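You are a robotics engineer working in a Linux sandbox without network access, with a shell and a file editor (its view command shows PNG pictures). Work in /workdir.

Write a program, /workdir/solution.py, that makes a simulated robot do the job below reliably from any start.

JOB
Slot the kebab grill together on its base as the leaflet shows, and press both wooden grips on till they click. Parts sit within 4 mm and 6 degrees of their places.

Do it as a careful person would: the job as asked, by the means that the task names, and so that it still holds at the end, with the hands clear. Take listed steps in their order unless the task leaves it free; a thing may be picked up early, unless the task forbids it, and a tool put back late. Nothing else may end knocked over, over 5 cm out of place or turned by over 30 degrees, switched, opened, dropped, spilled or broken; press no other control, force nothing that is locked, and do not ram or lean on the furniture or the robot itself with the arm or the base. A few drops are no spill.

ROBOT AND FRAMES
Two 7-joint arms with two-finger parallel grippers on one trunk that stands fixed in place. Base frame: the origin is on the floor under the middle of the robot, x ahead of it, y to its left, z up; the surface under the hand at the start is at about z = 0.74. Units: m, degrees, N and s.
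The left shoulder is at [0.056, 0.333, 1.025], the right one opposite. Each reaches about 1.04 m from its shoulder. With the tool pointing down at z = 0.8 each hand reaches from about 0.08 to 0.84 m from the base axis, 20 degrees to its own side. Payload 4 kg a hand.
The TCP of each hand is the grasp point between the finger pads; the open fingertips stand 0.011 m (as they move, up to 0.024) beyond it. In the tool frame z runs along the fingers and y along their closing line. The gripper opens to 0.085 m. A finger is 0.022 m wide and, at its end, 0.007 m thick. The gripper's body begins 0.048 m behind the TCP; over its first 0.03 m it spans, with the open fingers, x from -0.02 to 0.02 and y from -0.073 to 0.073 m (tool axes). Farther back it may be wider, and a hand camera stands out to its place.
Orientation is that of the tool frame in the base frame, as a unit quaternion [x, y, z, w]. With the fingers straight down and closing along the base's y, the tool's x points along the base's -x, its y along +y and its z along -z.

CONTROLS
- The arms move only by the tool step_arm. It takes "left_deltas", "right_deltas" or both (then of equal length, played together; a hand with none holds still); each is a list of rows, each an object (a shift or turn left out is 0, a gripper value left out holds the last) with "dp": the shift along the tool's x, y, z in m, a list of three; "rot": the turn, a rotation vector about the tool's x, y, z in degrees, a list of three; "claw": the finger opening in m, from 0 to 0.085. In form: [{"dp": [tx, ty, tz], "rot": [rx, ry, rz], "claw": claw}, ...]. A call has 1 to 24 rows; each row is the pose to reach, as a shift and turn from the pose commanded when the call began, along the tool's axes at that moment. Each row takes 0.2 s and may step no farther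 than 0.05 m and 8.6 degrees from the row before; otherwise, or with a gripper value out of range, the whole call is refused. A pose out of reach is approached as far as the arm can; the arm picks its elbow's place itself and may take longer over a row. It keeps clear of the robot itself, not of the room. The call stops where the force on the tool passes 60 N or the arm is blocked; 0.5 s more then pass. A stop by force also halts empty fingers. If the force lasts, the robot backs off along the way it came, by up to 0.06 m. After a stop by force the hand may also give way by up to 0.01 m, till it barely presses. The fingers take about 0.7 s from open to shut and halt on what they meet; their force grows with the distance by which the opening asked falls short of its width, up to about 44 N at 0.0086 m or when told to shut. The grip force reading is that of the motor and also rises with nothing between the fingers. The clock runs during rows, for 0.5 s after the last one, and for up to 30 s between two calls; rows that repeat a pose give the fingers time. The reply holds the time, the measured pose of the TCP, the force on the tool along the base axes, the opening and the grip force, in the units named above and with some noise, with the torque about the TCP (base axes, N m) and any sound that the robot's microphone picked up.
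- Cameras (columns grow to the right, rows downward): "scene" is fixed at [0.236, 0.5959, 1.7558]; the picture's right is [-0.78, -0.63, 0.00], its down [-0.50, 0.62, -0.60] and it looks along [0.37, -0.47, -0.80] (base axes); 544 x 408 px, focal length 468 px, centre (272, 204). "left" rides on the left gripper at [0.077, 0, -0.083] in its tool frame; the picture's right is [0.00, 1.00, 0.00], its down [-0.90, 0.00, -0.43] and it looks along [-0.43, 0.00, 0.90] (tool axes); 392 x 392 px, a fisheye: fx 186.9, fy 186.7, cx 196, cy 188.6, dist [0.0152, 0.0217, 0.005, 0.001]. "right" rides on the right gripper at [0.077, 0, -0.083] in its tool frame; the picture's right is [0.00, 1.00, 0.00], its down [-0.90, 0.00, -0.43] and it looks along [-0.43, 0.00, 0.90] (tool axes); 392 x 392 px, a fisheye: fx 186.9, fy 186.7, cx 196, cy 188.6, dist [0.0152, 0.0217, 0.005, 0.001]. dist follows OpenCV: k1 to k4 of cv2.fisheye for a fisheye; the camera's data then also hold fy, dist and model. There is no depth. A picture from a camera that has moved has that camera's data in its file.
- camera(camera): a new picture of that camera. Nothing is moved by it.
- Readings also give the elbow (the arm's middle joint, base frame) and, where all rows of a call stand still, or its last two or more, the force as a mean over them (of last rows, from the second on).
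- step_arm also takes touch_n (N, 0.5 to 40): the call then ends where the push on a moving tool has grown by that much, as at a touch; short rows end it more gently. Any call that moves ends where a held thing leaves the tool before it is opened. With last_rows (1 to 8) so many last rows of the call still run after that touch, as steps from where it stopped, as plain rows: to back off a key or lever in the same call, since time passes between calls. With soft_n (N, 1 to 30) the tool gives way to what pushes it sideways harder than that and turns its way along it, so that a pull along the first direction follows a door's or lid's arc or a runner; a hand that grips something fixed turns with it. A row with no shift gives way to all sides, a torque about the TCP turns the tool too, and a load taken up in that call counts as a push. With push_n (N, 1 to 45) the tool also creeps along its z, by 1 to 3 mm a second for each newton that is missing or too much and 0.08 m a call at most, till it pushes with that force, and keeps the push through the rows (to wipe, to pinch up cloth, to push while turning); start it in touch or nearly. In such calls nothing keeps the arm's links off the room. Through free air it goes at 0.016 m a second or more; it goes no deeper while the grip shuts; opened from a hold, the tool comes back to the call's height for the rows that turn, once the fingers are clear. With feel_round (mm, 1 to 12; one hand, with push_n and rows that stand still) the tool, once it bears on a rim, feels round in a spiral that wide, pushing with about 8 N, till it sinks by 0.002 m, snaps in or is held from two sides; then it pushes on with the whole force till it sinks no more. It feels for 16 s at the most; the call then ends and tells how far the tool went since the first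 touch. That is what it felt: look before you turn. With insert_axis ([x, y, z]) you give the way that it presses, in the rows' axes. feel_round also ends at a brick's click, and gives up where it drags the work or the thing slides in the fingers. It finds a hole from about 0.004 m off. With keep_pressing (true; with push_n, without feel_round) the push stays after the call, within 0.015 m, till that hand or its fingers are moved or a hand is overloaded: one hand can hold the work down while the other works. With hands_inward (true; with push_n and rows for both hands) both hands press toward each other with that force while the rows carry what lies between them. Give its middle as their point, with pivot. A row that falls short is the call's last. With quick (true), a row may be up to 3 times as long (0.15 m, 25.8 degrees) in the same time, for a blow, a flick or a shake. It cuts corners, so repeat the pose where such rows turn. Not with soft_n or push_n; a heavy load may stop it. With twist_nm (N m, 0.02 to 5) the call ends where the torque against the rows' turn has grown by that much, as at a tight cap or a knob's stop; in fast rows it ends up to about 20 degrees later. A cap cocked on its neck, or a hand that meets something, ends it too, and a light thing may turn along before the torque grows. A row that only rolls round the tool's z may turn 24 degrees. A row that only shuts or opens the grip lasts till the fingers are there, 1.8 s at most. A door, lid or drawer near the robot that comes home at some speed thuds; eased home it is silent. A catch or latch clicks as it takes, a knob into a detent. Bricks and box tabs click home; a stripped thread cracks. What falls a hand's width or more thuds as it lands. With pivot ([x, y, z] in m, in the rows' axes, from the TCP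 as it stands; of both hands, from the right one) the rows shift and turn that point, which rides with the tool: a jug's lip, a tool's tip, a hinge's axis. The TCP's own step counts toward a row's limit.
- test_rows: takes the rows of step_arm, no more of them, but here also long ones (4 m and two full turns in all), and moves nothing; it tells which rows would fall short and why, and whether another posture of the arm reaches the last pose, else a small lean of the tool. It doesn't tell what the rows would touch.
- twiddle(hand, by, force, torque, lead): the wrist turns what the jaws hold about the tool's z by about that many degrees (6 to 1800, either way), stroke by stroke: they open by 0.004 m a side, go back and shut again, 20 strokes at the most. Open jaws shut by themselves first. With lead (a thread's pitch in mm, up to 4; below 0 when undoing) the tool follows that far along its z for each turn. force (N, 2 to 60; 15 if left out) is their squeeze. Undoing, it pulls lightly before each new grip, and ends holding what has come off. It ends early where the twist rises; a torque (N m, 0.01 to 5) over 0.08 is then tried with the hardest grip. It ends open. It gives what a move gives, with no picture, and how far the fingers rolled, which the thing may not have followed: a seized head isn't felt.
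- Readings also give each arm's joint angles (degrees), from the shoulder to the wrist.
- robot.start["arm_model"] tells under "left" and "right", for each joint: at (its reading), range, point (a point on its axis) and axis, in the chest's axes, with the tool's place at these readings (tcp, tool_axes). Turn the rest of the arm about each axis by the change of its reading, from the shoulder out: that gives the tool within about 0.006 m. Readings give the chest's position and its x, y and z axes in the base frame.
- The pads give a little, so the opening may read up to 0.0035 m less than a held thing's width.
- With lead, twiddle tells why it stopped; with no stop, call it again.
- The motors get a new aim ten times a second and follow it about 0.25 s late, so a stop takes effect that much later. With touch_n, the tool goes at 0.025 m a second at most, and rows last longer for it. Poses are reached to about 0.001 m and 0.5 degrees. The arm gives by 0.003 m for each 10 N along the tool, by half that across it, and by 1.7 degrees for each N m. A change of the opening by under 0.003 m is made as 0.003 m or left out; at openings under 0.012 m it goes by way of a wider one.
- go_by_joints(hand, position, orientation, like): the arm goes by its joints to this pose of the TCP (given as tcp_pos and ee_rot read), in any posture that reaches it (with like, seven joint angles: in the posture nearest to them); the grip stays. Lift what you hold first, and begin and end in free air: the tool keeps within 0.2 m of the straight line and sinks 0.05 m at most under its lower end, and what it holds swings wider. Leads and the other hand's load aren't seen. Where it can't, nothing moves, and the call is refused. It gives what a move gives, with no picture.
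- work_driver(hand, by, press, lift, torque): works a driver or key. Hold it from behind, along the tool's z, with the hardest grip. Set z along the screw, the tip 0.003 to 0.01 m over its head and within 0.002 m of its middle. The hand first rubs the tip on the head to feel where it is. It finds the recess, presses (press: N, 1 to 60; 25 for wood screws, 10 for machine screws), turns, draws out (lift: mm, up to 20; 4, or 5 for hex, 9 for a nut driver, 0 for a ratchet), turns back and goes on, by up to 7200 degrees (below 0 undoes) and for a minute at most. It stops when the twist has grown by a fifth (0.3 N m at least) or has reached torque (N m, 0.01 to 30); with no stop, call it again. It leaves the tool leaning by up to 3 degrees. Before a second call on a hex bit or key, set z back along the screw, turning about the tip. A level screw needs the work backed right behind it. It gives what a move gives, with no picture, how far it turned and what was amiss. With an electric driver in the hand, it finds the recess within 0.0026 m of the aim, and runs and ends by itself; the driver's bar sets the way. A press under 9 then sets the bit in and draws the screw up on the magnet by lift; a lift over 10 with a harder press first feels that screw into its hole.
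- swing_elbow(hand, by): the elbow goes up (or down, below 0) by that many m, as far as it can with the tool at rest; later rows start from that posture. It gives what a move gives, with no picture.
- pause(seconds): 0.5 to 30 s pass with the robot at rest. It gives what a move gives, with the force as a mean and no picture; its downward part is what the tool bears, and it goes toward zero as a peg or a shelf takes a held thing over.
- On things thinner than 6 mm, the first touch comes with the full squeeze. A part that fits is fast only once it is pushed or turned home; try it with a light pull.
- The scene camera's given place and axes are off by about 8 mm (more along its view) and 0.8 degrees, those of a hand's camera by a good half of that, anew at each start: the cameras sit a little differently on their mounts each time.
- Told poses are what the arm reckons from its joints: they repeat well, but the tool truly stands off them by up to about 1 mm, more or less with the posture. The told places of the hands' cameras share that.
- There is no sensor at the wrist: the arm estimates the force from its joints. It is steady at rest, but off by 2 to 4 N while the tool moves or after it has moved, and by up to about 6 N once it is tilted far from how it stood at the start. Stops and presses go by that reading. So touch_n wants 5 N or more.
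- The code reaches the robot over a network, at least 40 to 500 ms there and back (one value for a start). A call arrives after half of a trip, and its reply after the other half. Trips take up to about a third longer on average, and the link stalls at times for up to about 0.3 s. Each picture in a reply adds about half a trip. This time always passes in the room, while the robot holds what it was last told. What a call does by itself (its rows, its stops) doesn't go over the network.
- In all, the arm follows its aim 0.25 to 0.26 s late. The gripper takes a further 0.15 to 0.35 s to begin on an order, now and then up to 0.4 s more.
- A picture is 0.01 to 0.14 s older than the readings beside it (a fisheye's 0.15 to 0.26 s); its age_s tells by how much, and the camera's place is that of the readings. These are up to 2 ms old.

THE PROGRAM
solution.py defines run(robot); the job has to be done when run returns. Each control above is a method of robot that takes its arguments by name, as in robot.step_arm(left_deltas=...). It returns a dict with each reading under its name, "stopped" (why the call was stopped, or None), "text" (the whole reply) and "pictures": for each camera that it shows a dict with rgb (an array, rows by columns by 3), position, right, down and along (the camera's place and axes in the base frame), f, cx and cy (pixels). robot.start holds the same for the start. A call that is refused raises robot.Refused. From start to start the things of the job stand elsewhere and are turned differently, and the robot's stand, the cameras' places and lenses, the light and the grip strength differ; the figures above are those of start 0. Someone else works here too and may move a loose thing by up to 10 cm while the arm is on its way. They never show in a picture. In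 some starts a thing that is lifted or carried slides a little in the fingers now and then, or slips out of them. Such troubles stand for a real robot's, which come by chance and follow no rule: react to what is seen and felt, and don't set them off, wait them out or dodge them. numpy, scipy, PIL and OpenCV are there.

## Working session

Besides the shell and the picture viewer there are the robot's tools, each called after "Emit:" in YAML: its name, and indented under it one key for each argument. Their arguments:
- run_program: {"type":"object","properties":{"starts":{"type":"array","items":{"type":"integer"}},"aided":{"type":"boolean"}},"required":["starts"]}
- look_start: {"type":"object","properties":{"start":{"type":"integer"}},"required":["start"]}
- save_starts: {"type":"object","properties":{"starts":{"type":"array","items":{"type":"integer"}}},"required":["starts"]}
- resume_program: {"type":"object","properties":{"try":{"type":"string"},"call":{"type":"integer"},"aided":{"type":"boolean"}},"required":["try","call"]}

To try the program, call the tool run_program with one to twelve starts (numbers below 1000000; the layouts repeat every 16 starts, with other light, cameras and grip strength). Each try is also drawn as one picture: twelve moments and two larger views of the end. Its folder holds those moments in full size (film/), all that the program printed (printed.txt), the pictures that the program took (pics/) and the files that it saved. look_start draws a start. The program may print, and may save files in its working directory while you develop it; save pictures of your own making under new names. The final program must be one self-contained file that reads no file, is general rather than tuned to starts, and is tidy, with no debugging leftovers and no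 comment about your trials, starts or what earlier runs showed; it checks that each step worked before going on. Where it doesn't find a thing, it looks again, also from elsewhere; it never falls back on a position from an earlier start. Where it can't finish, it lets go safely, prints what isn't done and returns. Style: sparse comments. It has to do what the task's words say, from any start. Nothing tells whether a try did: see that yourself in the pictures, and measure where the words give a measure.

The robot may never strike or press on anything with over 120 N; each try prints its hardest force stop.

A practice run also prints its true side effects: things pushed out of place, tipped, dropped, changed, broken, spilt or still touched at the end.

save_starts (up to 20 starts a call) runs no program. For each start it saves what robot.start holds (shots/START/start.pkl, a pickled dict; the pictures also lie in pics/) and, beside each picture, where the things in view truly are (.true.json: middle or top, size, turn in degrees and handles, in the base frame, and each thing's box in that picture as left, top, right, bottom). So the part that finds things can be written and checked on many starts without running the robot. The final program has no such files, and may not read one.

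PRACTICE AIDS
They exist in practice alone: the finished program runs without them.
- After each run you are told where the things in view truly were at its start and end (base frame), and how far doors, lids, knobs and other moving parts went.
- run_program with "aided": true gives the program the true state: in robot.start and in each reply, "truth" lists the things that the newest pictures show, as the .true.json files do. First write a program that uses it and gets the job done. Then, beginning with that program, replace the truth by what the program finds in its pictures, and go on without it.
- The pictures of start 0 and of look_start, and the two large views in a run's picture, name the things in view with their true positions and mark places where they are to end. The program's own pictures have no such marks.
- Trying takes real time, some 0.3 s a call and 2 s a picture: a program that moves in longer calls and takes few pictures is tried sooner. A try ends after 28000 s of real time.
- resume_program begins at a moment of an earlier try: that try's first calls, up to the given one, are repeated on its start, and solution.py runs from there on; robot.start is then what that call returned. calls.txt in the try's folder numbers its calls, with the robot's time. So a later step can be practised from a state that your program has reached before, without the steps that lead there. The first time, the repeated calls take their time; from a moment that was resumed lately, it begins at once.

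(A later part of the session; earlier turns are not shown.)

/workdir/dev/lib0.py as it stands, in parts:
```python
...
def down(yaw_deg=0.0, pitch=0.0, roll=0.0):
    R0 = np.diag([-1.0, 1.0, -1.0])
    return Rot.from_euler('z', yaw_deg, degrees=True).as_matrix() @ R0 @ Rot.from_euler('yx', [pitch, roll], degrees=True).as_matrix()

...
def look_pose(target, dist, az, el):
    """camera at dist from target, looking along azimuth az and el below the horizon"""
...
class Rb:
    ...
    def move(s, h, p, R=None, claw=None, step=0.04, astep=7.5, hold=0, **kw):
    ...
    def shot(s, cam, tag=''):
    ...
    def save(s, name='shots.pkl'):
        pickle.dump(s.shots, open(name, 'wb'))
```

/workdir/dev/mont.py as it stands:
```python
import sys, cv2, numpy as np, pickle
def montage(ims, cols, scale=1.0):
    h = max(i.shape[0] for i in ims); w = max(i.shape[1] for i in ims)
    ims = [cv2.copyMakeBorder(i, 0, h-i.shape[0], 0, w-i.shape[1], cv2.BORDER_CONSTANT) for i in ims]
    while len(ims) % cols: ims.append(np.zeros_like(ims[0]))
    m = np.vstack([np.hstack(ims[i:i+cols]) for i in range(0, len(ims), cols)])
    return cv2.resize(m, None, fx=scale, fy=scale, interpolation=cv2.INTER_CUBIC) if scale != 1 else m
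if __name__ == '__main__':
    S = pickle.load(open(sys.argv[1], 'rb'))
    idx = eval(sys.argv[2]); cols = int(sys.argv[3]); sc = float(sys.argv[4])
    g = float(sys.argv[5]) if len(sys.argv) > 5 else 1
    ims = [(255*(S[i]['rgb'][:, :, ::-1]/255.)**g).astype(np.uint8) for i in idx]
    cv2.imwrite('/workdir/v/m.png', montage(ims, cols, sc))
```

View /workdir/v/m.png

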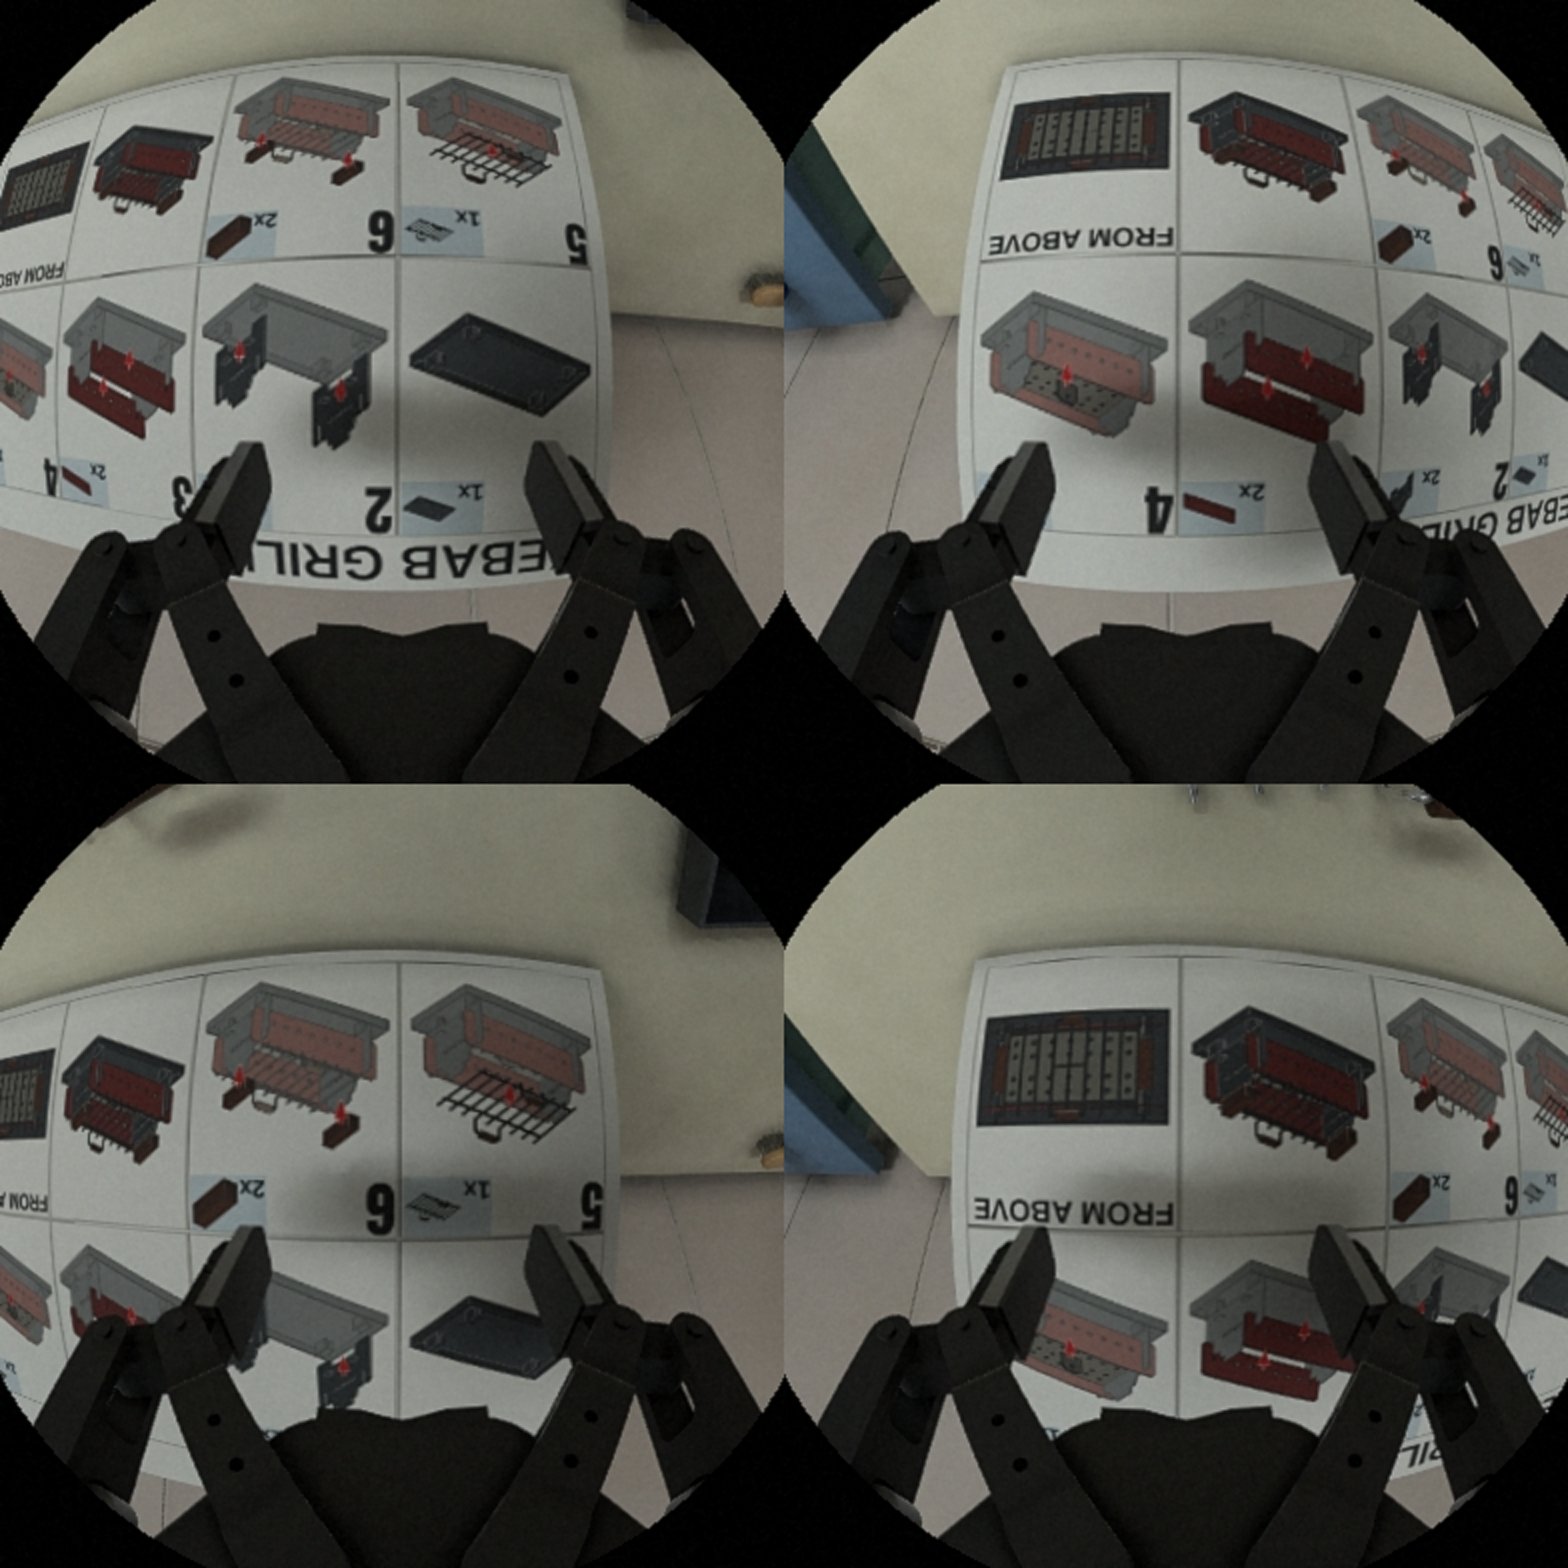

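```bash
cd /workdir; python3 - <<'EOF'
import pickle, cv2, numpy as np, sys
sys.path.insert(0,'dev')
from mont import montage
S=pickle.load(open('runs/002_start12/shots.pkl','rb'))
def c(i,x0,y0,w=110,h=100):
    im=S[i]['rgb'][y0:y0+h,x0:x0+w,::-1][::-1,::-1]
    im=(255*np.clip(im/170.,0,1)**0.7).astype(np.uint8)
    return cv2.resize(im,None,fx=4.5,fy=4.5,interpolation=cv2.INTER_LANCZOS4)
ims=[c(1,92,132),c(2,195,132),c(2,90,132),c(4,195,90),c(4,92,90),c(3,195,95),c(3,90,90),c(2,195,25),c(1,105,20)]
cv2.imwrite('v/m.png',montage(ims,3))
EOF
```

```text
(no output)
```

View /workdir/v/m.png

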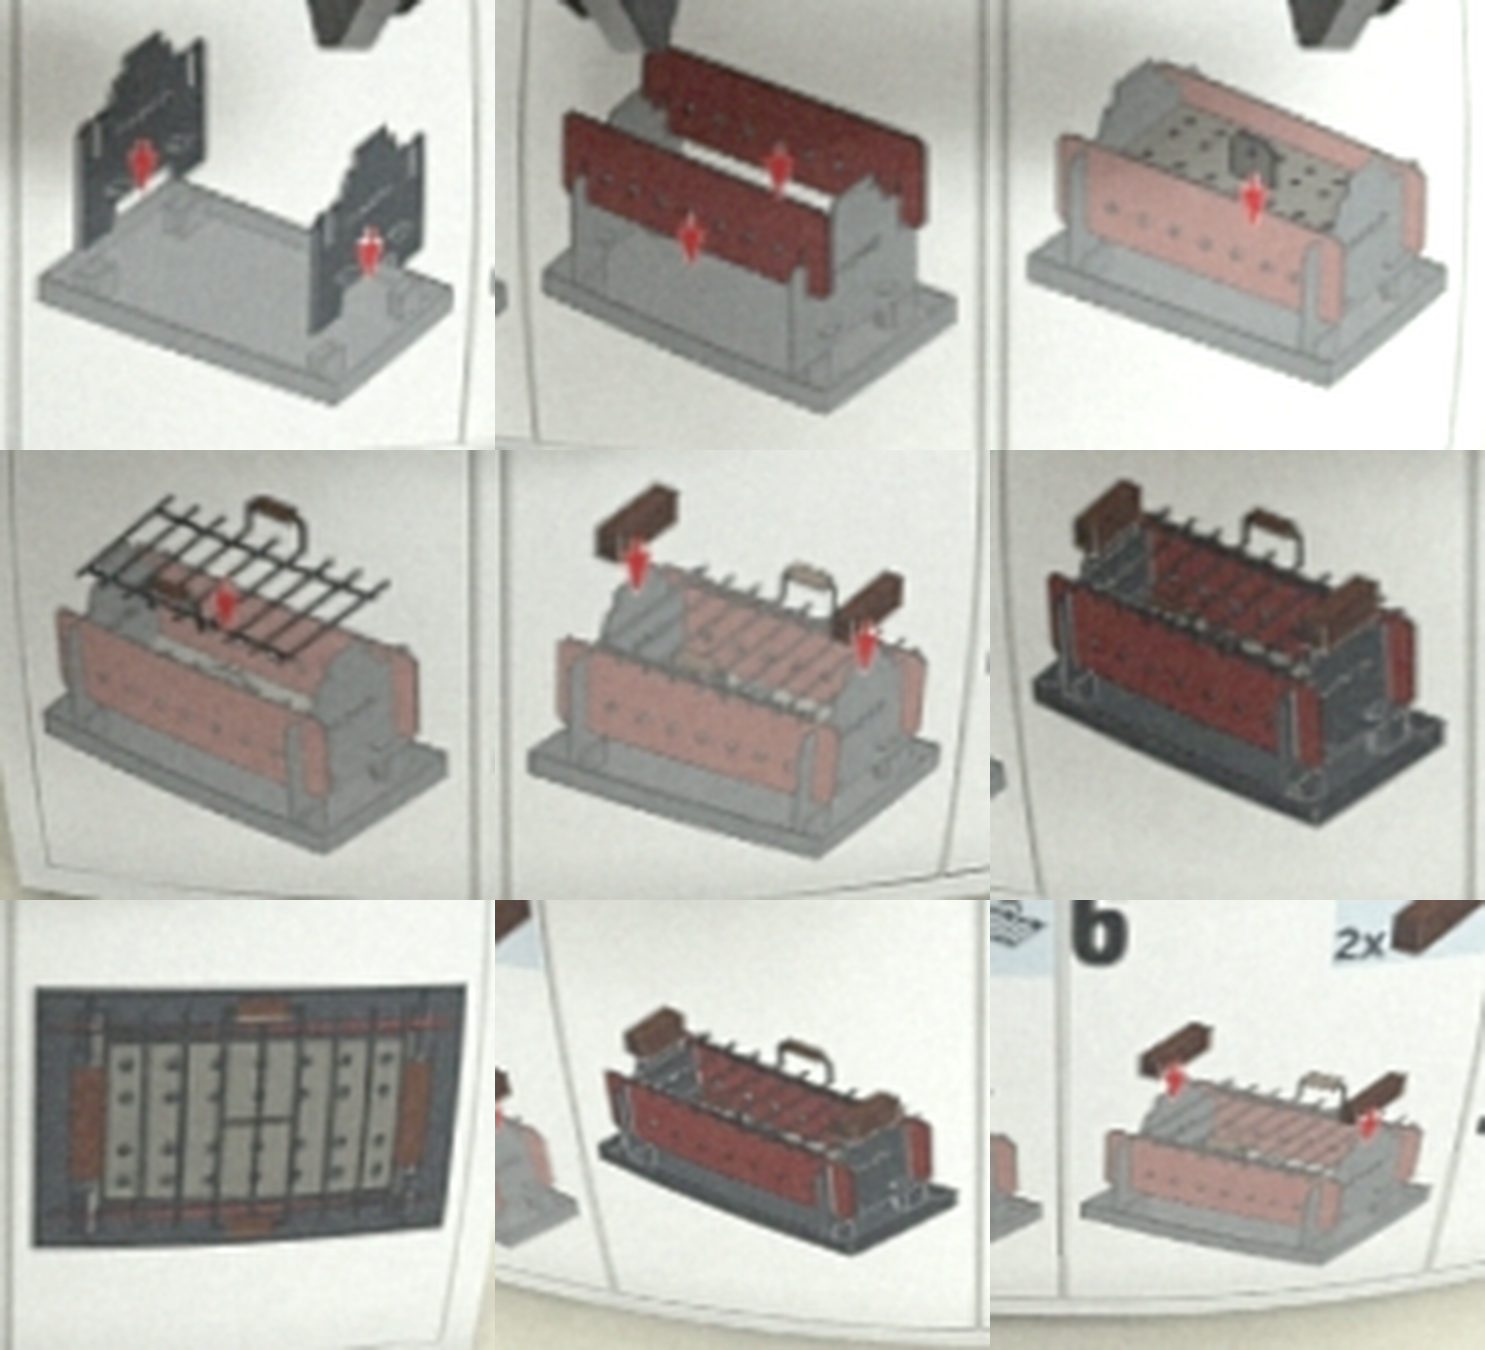

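```bash
cd /workdir; cat > dev/e2.py <<'EOF'
def run(robot):
    b = Rb(robot)
    T = {}
    for t in robot.start['truth']: T.setdefault(t['name'], []).append(t)
    E = np.array(T['grill end plate'][0]['centre']); Sd = np.array(T['grill side plate'][0]['centre'])
    B = np.array(T['grill base'][0]['centre'])
    def v(h, tgt, d, az, el, tag=''):
        p, R = look_pose(tgt, d, az, el)
        print(h, tag, p.round(3))
        b.move(h, p, R, hold=1)
        b.shot(h, tag)
    b.move('right', [0.45, -0.3, 1.05])
    v('left', Sd+[0.09, 0, 0], 0.30, 0, 65, 'rack')
    v('left', Sd+[0.0, 0, 0], 0.20, 0, 45, 'side')
    v('left', Sd+[0.0, 0, 0], 0.17, 0, 20, 'side')
    v('left', Sd+[0.0, 0.1, 0], 0.15, 0, 25, 'side')
    v('left', Sd+[0.0, -0.1, 0], 0.15, 0, 25, 'side')
    v('left', Sd+[0.0, 0, 0], 0.28, 0, 45, 'side')
    v('left', E+[0.0, 0, 0.02], 0.21, 0, 35, 'end')
    v('left', E+[0.0, 0, 0.02], 0.24, 0, 65, 'end')
    v('left', E+[0.03, 0, 0.02], 0.24, 0, 90, 'end')
    v('left', E+[0.03, 0, 0.02], 0.26, 60, 65, 'end')
    v('left', E+[0.03, -0.02, 0.0], 0.24, 90, 45, 'end')
    v('left', E+[0.03, 0, 0.02], 0.30, 0, 65, 'end')
    b.move('left', [0.4, 0.4, 1.05], down())
    v('right', B, 0.3, 0, 65, 'base')
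    v('right', B, 0.2, 0, 80, 'base')
    a = math.radians(T['grill base'][0]['yaw'])
    ex, ey = np.array([math.cos(a), math.sin(a), 0]), np.array([-math.sin(a), math.cos(a), 0])
    for sx, sy in [(1, 1), (-1, 1)]:
        v('right', B+sx*0.115*ex+sy*0.06*ey, 0.15, 0, 65, 'socket')
        v('right', B+sx*0.115*ex+sy*0.06*ey, 0.15, 0, 90, 'socket')
        v('right', B+sx*0.115*ex+sy*0.06*ey, 0.16, 45, 50, 'socket')
    for g in T['wooden grip']:
        G = np.array(g['centre'])
        for az in (0, 80, -80):
            v('right', G, 0.15, az, 50, 'grip')
    for n in ('charcoal plate', 'wire grid'):
        G = np.array(T[n][0]['centre'])
        v('right', G, 0.2, 0, 65, n)
        v('right', G, 0.2, 0, 90, n)
        v('right', G, 0.18, 0, 40, n)
        v('right', G, 0.18, 70, 40, n)
    b.save()
EOF
cat dev/lib0.py dev/e2.py > solution.py
```

```text
(no output)
```

Emit:
run_program:
  starts: [14]
  aided: true

```text
start 14: the program ran to its end; ended at 88 s after 70 calls; force stops 0; side effects: none; picture: runs/003_start14/film.png
truly, at the start (base frame, m): grill base middle [0.611, 0.047, 0.758], turned -85.0 degrees; grill end plate middle [0.582, 0.39, 0.827], turned 0.0 degrees; grill end plate middle [0.646, 0.39, 0.827], turned 0.0 degrees; grill side plate middle [0.454, 0.39, 0.792], turned -90.0 degrees; grill side plate middle [0.518, 0.39, 0.792], turned -90.0 degrees; charcoal plate middle [0.427, -0.275, 0.761], turned -103.0 degrees; wire grid middle [0.663, -0.25, 0.759], turned -94.0 degrees; wooden grip middle [0.449, -0.033, 0.751], turned -152.0 degrees; wooden grip middle [0.4, 0.156, 0.751], turned -62.0 degrees
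truly, at the end (base frame, m): grill base middle [0.611, 0.047, 0.758], turned -85.0 degrees; grill end plate middle [0.582, 0.39, 0.827], turned 0.0 degrees; grill end plate middle [0.646, 0.39, 0.827], turned 0.0 degrees; grill side plate middle [0.454, 0.39, 0.792], turned -90.0 degrees; grill side plate middle [0.518, 0.39, 0.792], turned -90.0 degrees; charcoal plate middle [0.427, -0.275, 0.761], turned -103.0 degrees; wire grid middle [0.663, -0.25, 0.759], turned -94.0 degrees; wooden grip middle [0.449, -0.033, 0.751], turned -152.0 degrees; wooden grip middle [0.4, 0.156, 0.751], turned -62.0 degrees; leaflet middle [0.916, -0.022, 0.873], turned -89.0 degrees
left rack [0.494 0.39  0.98 ]
left side [0.413 0.39  0.881]
left side [0.407 0.39  0.845]
left side [0.43  0.49  0.841]
left side [0.43  0.29  0.841]
stopped stopped in row 2 (left hand): the arm was blocked (upper arm on something outside); the commanded pose is now the measured one
left side [0.356 0.39  0.938]
stopped stopped in row 1 (left hand): the arm was blocked (upper arm on something outside); the commanded pose is now the measured one
left end [0.518 0.39  0.933]
left end [0.557 0.39  0.981]
left end [0.646 0.39  0.979]
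left end [0.595 0.361 0.999]
left end [0.612 0.301 0.944]
left end [0.562 0.39  1.035]
right base [0.561 0.047 0.946]
right base [0.629 0.047 0.855]
right socket [ 0.694 -0.062  0.81 ]
right socket [ 0.715 -0.062  0.8  ]
right socket [ 0.676 -0.068  0.82 ]
right socket [0.674 0.167 0.81 ]
right socket [0.695 0.167 0.8  ]
right socket [0.656 0.162 0.82 ]
right grip [ 0.448 -0.033  0.805]
right grip [ 0.449 -0.034  0.805]
right grip [ 0.449 -0.032  0.805]
right grip [0.399 0.156 0.805]
right grip [0.4   0.155 0.805]
right grip [0.4   0.157 0.805]
right charcoal plate [ 0.419 -0.275  0.859]
right charcoal plate [ 0.461 -0.275  0.853]
right charcoal plate [ 0.394 -0.275  0.833]
right charcoal plate [ 0.416 -0.306  0.833]
right wire grid [ 0.655 -0.25   0.857]
right wire grid [ 0.697 -0.25   0.851]
right wire grid [ 0.63  -0.25   0.831]
right wire grid [ 0.652 -0.281  0.831]
```

```bash
cd /workdir; python3 dev/mont.py runs/003_start14/shots.pkl "[0,1,2,3,6,7,8,9,10]" 3 1.4 0.7
```

```text
(no output)
```

View /workdir/v/m.png

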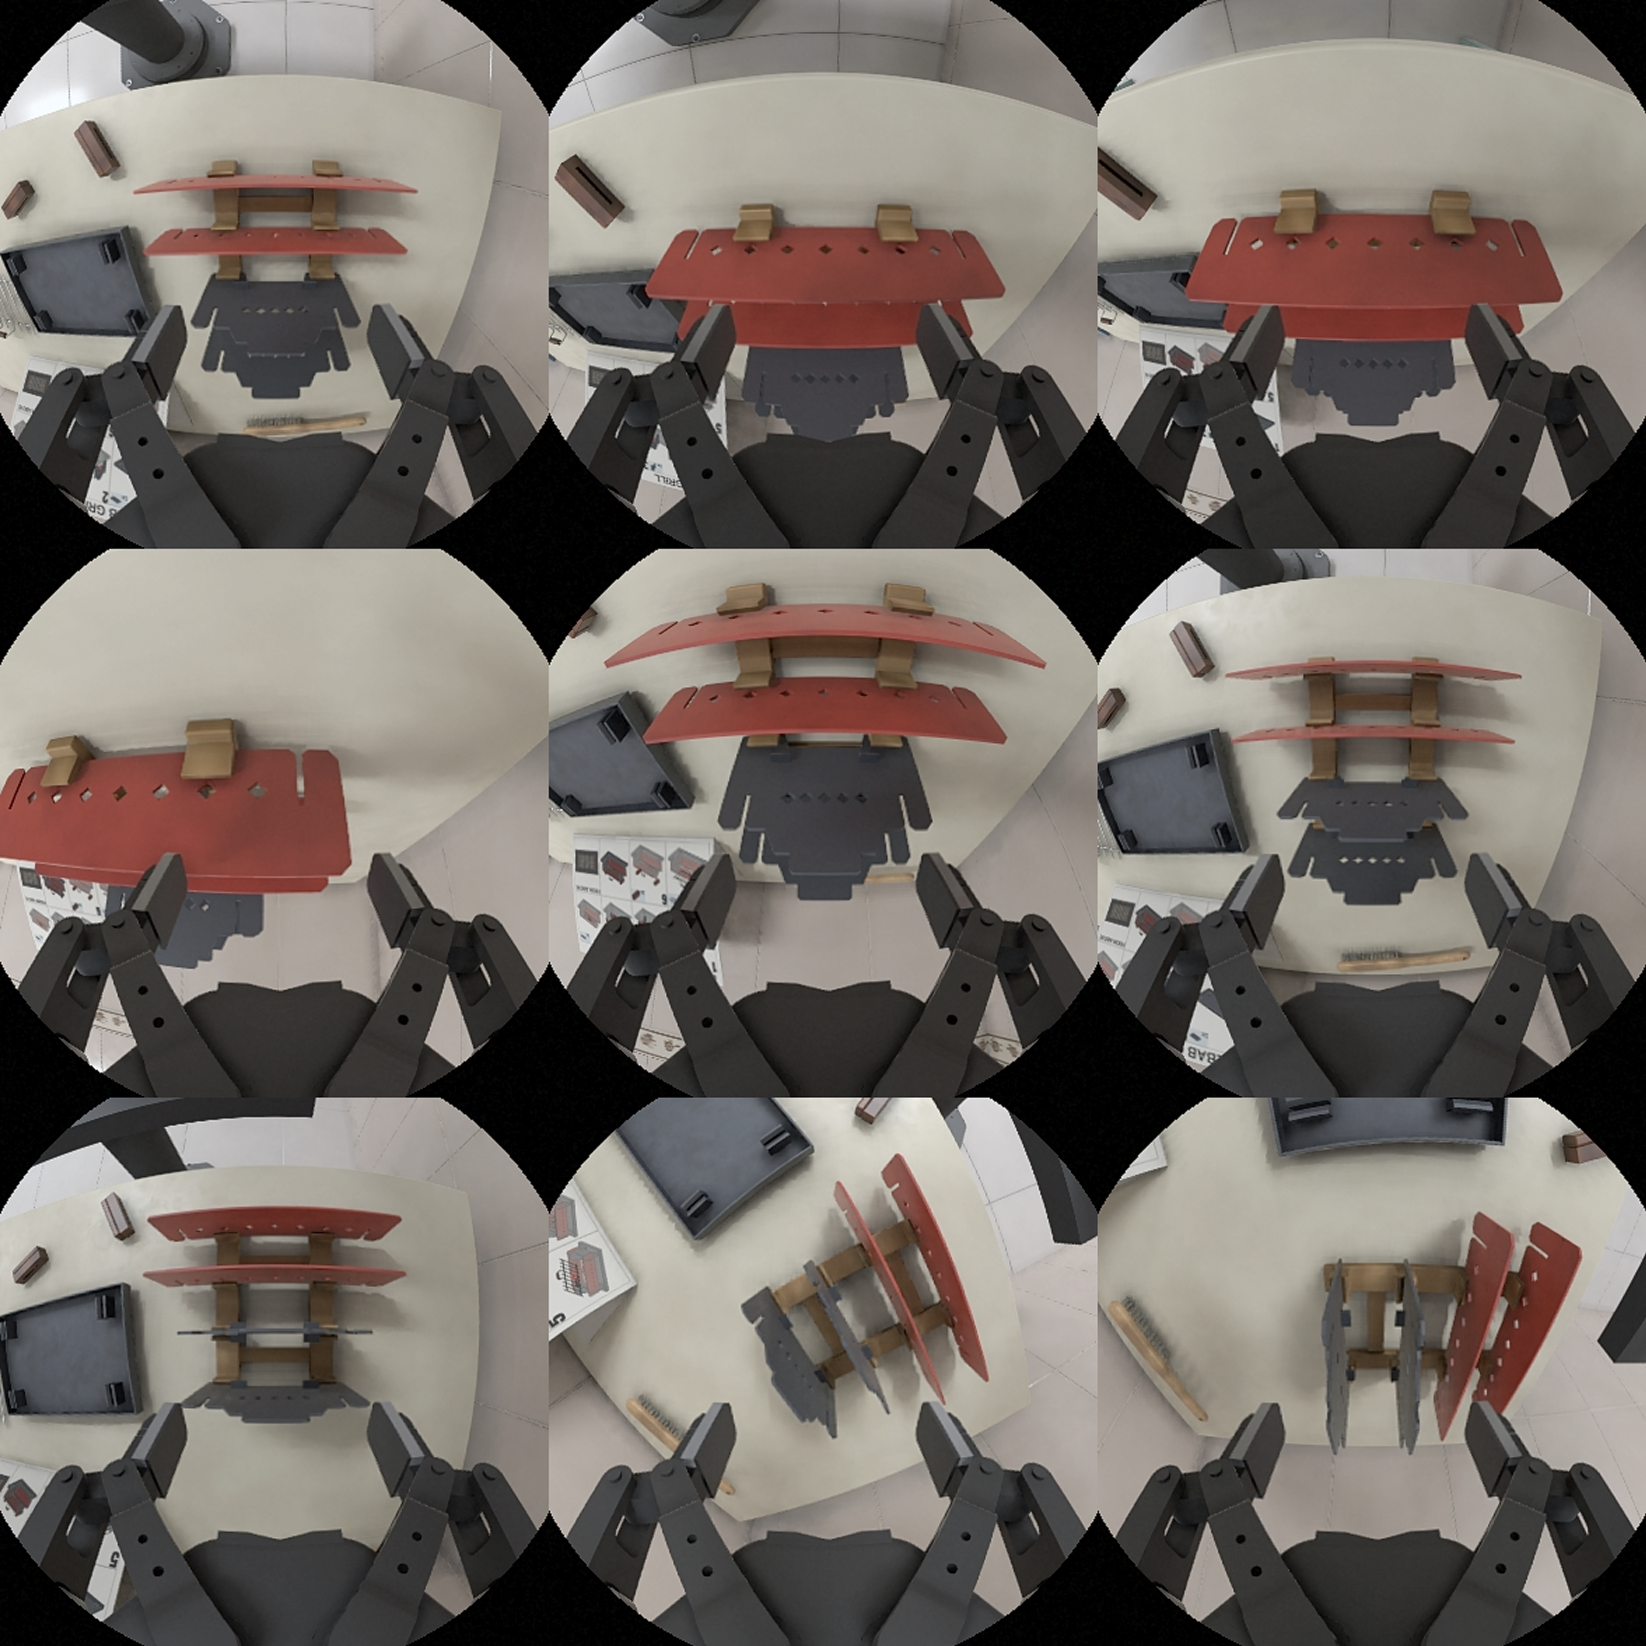

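View /workdir/runs/003_start14/film.png

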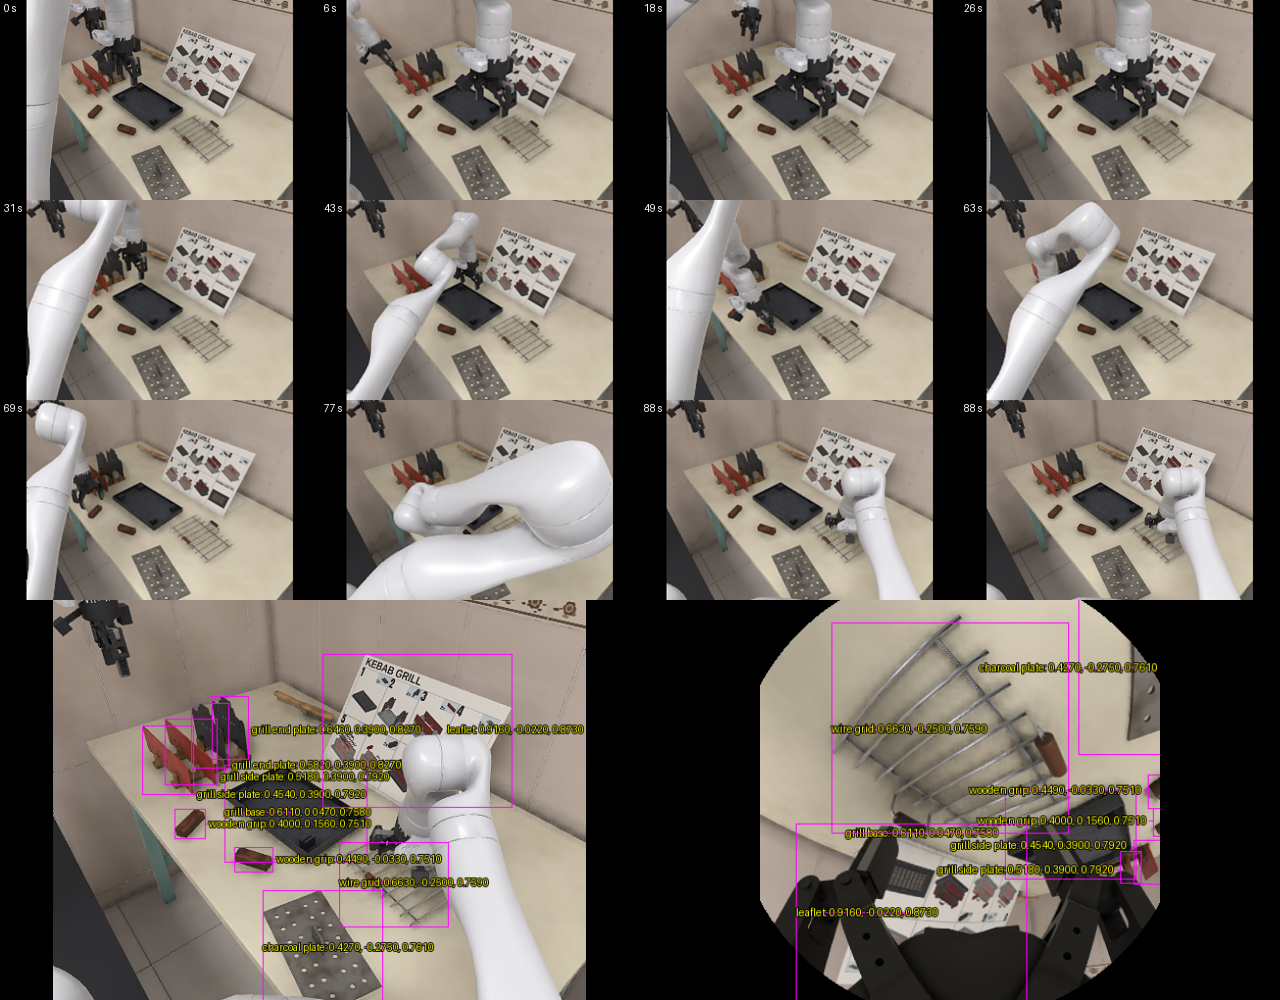

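```bash
cd /workdir; python3 - <<'EOF'
import pickle, cv2, numpy as np, sys
sys.path.insert(0,'dev')
from mont import montage
S=pickle.load(open('runs/003_start14/shots.pkl','rb'))
def c(i,r=70,g=0.6,s=3):
    im=S[i]['rgb'][188-r:188+r,196-r:196+r,::-1]
    im=(255*np.clip(im/255.,0,1)**g).astype(np.uint8)
    return cv2.resize(im,None,fx=s,fy=s,interpolation=cv2.INTER_LANCZOS4)
cv2.imwrite('v/m.png',montage([c(i) for i in range(14,26)],3))
cv2.imwrite('v/m2.png',montage([c(i,160,0.8,1.5) for i in [12,13,26,27,28,30,31,32,33]],3))
EOF
```

```text
(no output)
```

View /workdir/v/m.png

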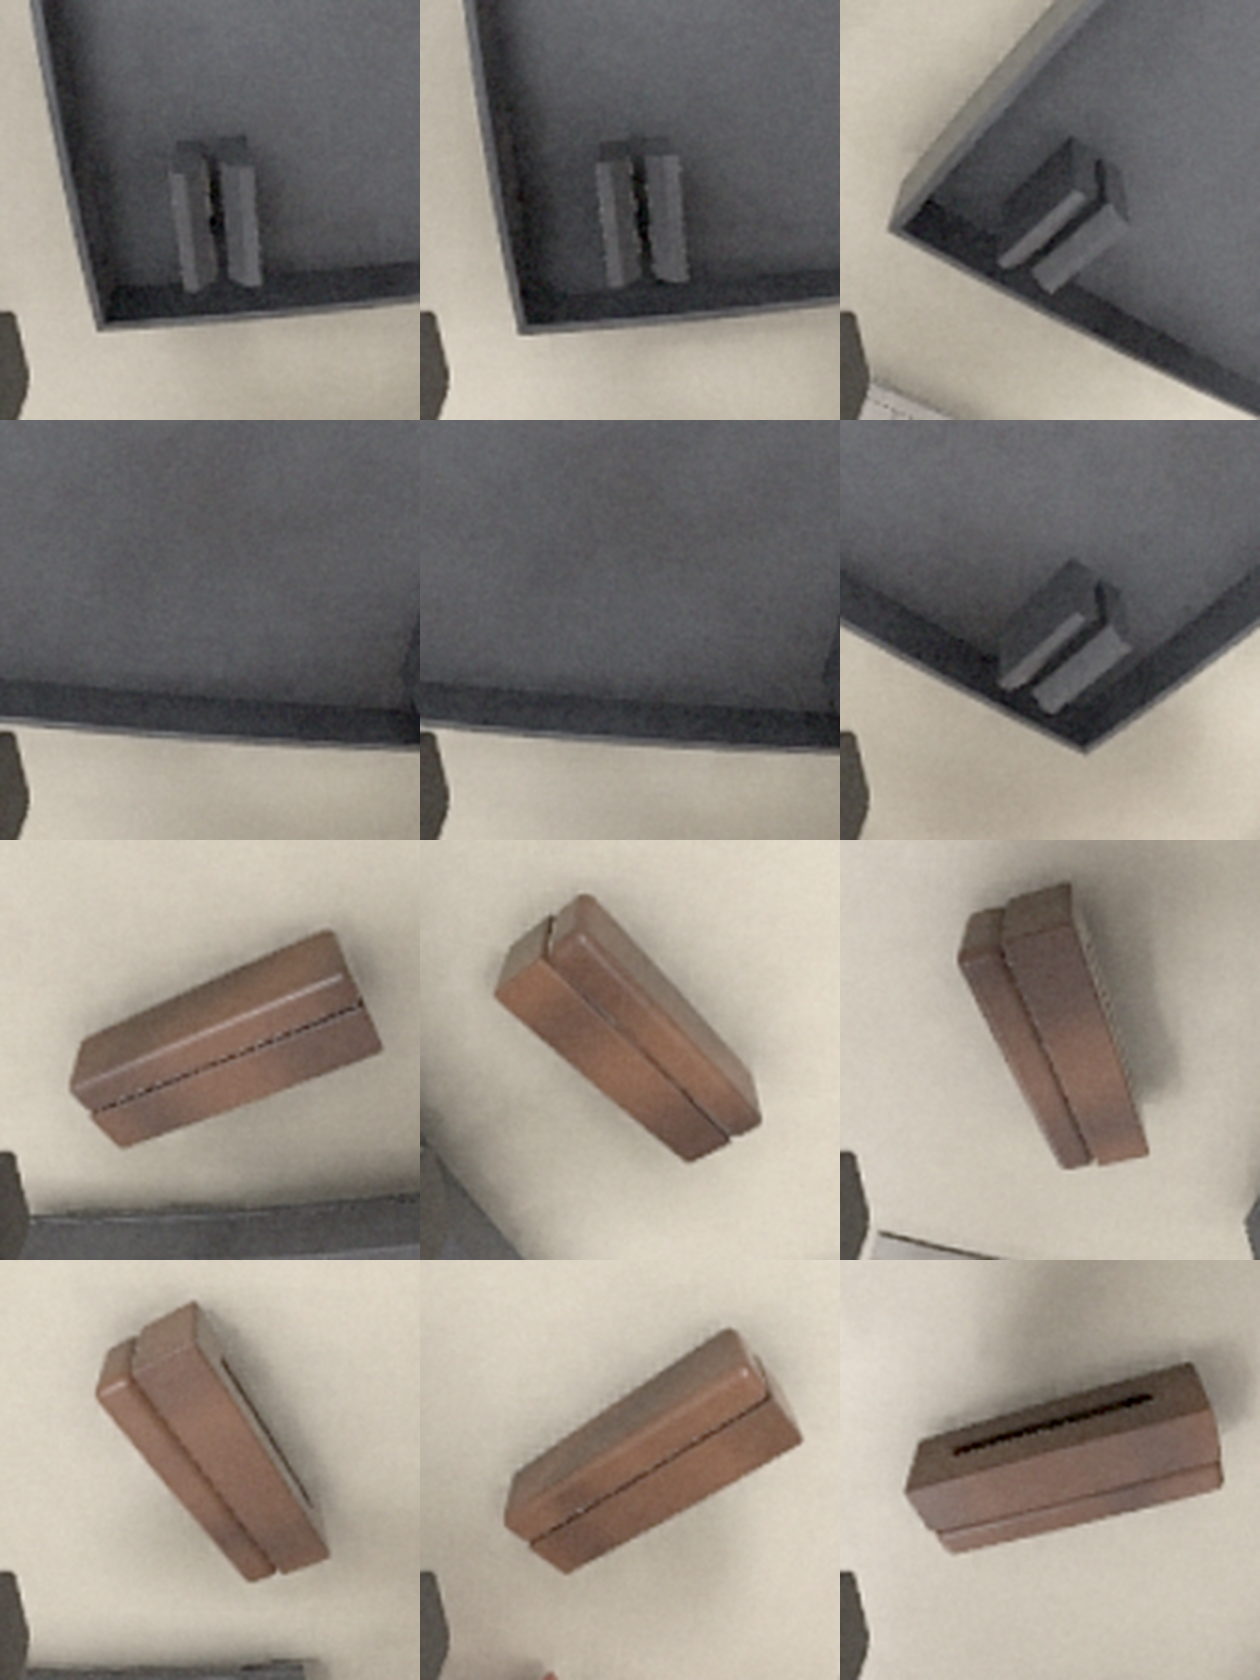

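View /workdir/v/m2.png

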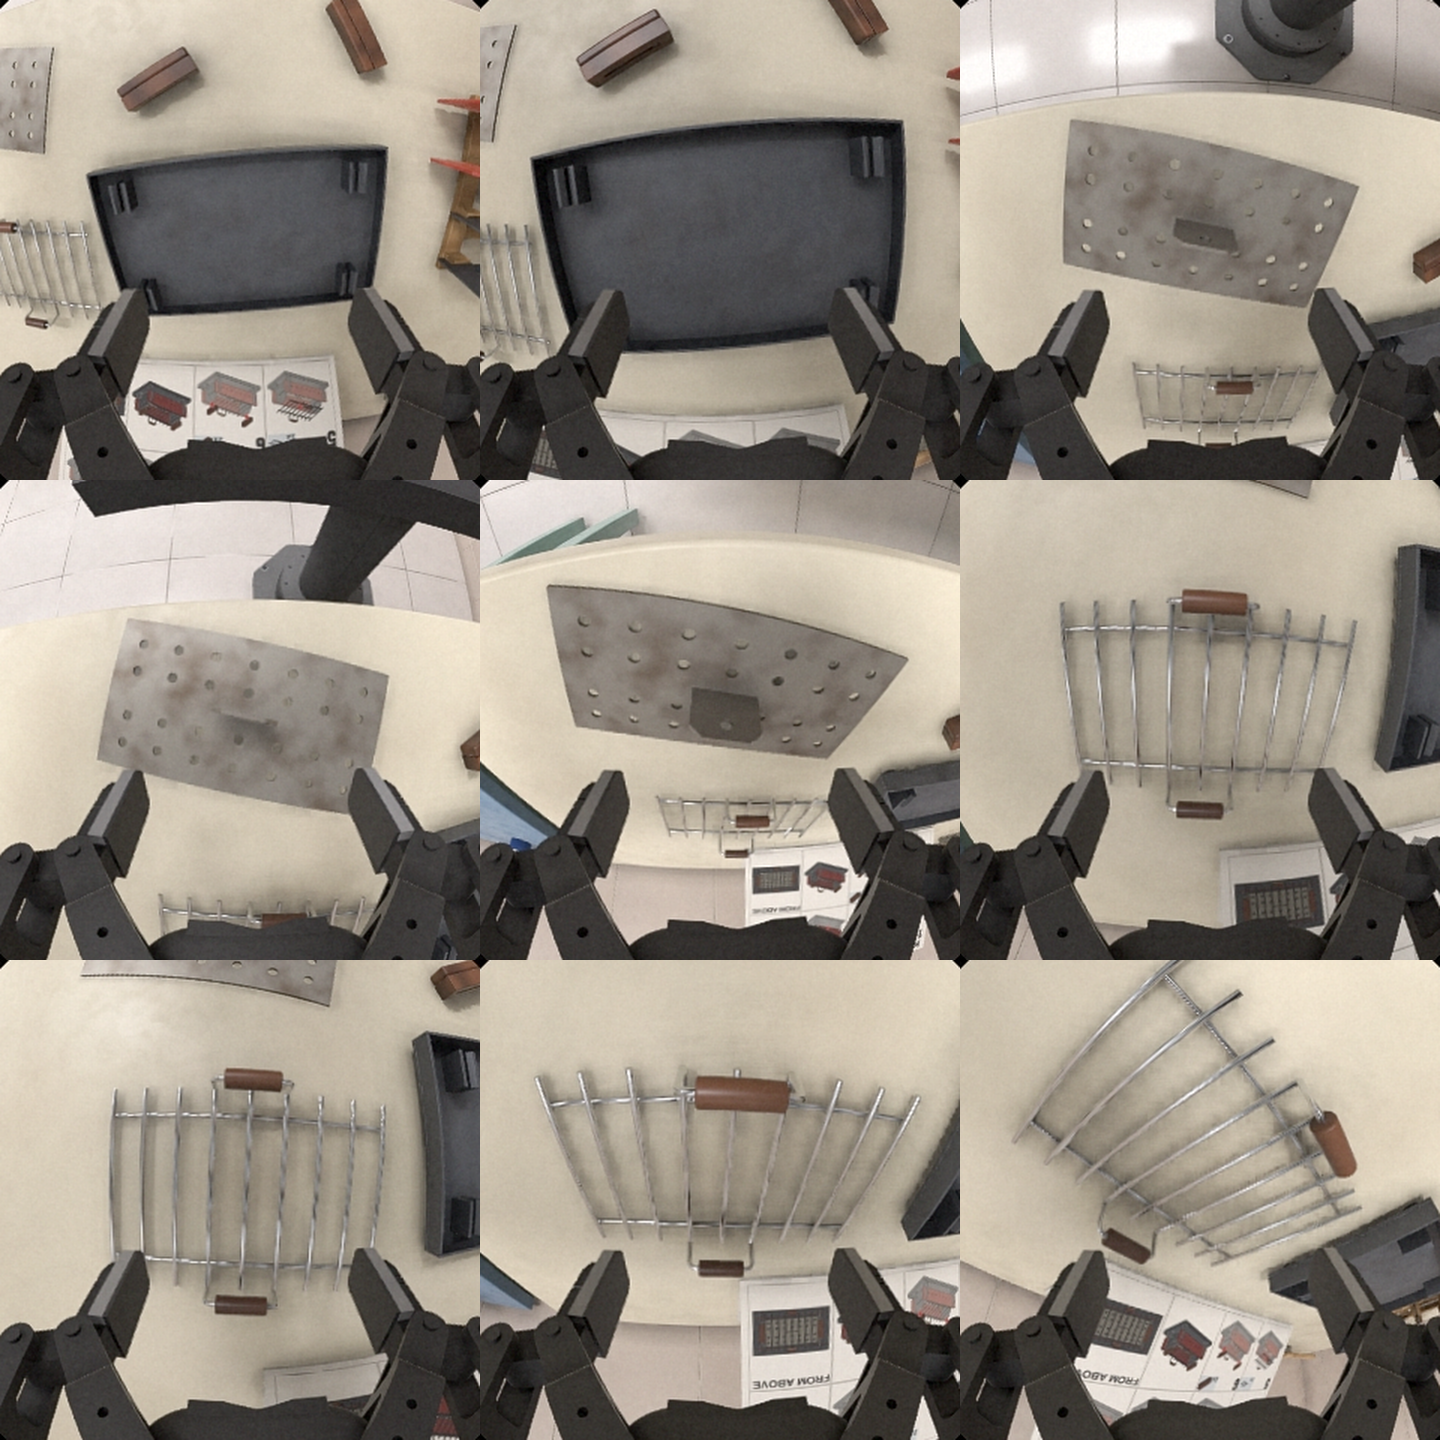

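```bash
cd /workdir; cat > dev/cam.py <<'EOF'
import numpy as np, cv2
from scipy.spatial.transform import Rotation as Rot
class View:
    def __init__(s, d, corr=None):
        s.d = d; s.rgb = d['rgb']
        s.p0 = np.array(d['position'], float)
        R = np.stack([d['right'], d['down'], d['along']], 1)
        u, _, vt = np.linalg.svd(R); s.R0 = u @ vt
        s.set(np.zeros(6) if corr is None else corr)
    def set(s, c):
        s.p = s.p0 + s.R0 @ c[:3]; s.R = s.R0 @ cv2.Rodrigues(np.array(c[3:6], float))[0]
    def proj(s, P):
        d = s.d
        Q = (np.asarray(P) - s.p) @ s.R
        if 'dist' in d:
            r = np.hypot(Q[..., 0], Q[..., 1]) + 1e-12
            th = np.arctan2(r, Q[..., 2]); k = d['dist']; t2 = th*th
            td = th*(1 + t2*(k[0] + t2*(k[1] + t2*(k[2] + t2*k[3]))))/r
            return np.stack([d['f']*Q[..., 0]*td + d['cx'] - OFF, d['fy']*Q[..., 1]*td + d['cy'] - OFF], -1)
        return np.stack([d['f']*Q[..., 0]/Q[..., 2] + d['cx'] - OFF, d['f']*Q[..., 1]/Q[..., 2] + d['cy'] - OFF], -1)
    def ray(s, uv):
        d = s.d; uv = np.asarray(uv, float) + OFF
        x = (uv[..., 0]-d['cx'])/d['f']; y = (uv[..., 1]-d['cy'])/d.get('fy', d['f'])
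        if 'dist' in d:
            td = np.hypot(x, y) + 1e-12; th = td.copy(); k = d['dist']
            for _ in range(10):
                t2 = th*th
                th = th - (th*(1 + t2*(k[0] + t2*(k[1] + t2*(k[2] + t2*k[3])))) - td)/(1 + t2*(3*k[0] + t2*(5*k[1] + t2*(7*k[2] + 9*t2*k[3]))))
            v = np.stack([x/td*np.sin(th), y/td*np.sin(th), np.cos(th)], -1)
        else:
            v = np.stack([x, y, np.ones_like(x)], -1); v /= np.linalg.norm(v, axis=-1, keepdims=True)
        return v @ s.R.T
    def rect(s, o, ex, ey, xr, yr, res):
        xs = np.arange(xr[0], xr[1], res) + res/2; ys = np.arange(yr[1], yr[0], -res) - res/2
        X, Y = np.meshgrid(xs, ys)
        uv = s.proj(np.asarray(o) + X[..., None]*np.asarray(ex) + Y[..., None]*np.asarray(ey)).astype(np.float32)
        return cv2.remap(s.rgb, uv[..., 0], uv[..., 1], cv2.INTER_CUBIC)
OFF = 0.5
def gridded(im, xr, yr, res, step=0.01, g=1.0):
    im = np.ascontiguousarray((255*(im[:, :, ::-1]/255.)**g).astype(np.uint8))
    ov = im.copy()
    for k in range(int(np.ceil(xr[0]/step)), int(xr[1]/step)+1):
        u = int(round((k*step-xr[0])/res-0.5)); cv2.line(ov, (u, 0), (u, im.shape[0]), (0, 255, 0), 1)
        cv2.putText(im, '%d' % round(k*step*1000), (u+2, 12), 0, 0.4, (255, 0, 0), 1); cv2.putText(ov, '%d' % round(k*step*1000), (u+2, 12), 0, 0.4, (255, 0, 0), 1)
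    for k in range(int(np.ceil(yr[0]/step)), int(yr[1]/step)+1):
        v = int(round((yr[1]-k*step)/res-0.5)); cv2.line(ov, (0, v), (im.shape[1], v), (0, 255, 0), 1)
        cv2.putText(im, '%d' % round(k*step*1000), (2, v-2), 0, 0.4, (255, 0, 0), 1); cv2.putText(ov, '%d' % round(k*step*1000), (2, v-2), 0, 0.4, (255, 0, 0), 1)
    return cv2.addWeighted(im, 0.75, ov, 0.25, 0)
EOF
python3 - <<'EOF'
import pickle, cv2, numpy as np, sys
sys.path.insert(0,'/workdir/dev')
from mont import montage
from cam import *
ims=[]
for i in [1,5,9,14]:
    s=pickle.load(open(f'/workdir/shots/{i}/start.pkl','rb'))
    for h in ['left','right']:
        v=View(s['pictures'][h]); R=Rot.from_quat(s[h+'_ee_rot']).as_matrix()
        print(i,h,(R.T@(v.p-s[h+'_tcp_pos'])).round(4),(R.T@v.R).round(3).tolist(), s['pictures'][h]['cx'],s['pictures'][h]['cy'],s['pictures'][h]['dist'])
        im=s['pictures'][h]['rgb'][200:392,:,::-1]
        ims.append((255*(im/255.)**0.5).astype(np.uint8))
cv2.imwrite('/workdir/v/m.png',montage(ims,2,2))
EOF
```

```text
1 left [ 0.0767 -0.0007 -0.0827] [[-0.002, -0.902, -0.431], [1.0, -0.002, 0.0], [-0.001, -0.431, 0.902]] 196.0 188.6 [0.0152 0.0217 0.005  0.001 ]
1 right [ 0.0763  0.0001 -0.0831] [[-0.002, -0.902, -0.431], [1.0, -0.002, 0.001], [-0.002, -0.431, 0.902]] 196.0 188.6 [0.0152 0.0217 0.005  0.001 ]
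5 left [ 0.0776 -0.0005 -0.0829] [[-0.001, -0.903, -0.429], [1.0, -0.001, -0.0], [-0.0, -0.429, 0.903]] 196.0 188.6 [0.0152 0.0217 0.005  0.001 ]
5 right [ 0.0763 -0.0006 -0.0832] [[-0.002, -0.903, -0.43], [1.0, -0.002, -0.0], [-0.0, -0.43, 0.903]] 196.0 188.6 [0.0152 0.0217 0.005  0.001 ]
9 left [ 0.0763 -0.0008 -0.0826] [[-0.001, -0.903, -0.43], [1.0, -0.002, 0.001], [-0.002, -0.43, 0.903]] 196.0 188.6 [0.0152 0.0217 0.005  0.001 ]
9 right [ 0.0758  0.0001 -0.0833] [[0.0, -0.903, -0.43], [1.0, 0.0, 0.001], [-0.001, -0.43, 0.903]] 196.0 188.6 [0.0152 0.0217 0.005  0.001 ]
14 left [ 0.0776 -0.0003 -0.0828] [[0.0, -0.902, -0.431], [1.0, 0.001, -0.001], [0.001, -0.431, 0.902]] 196.0 188.6 [0.0152 0.0217 0.005  0.001 ]
14 right [ 0.077  -0.0008 -0.0832] [[-0.001, -0.902, -0.432], [1.0, -0.001, -0.0], [-0.0, -0.432, 0.902]] 196.0 188.6 [0.0152 0.0217 0.005  0.001 ]
```

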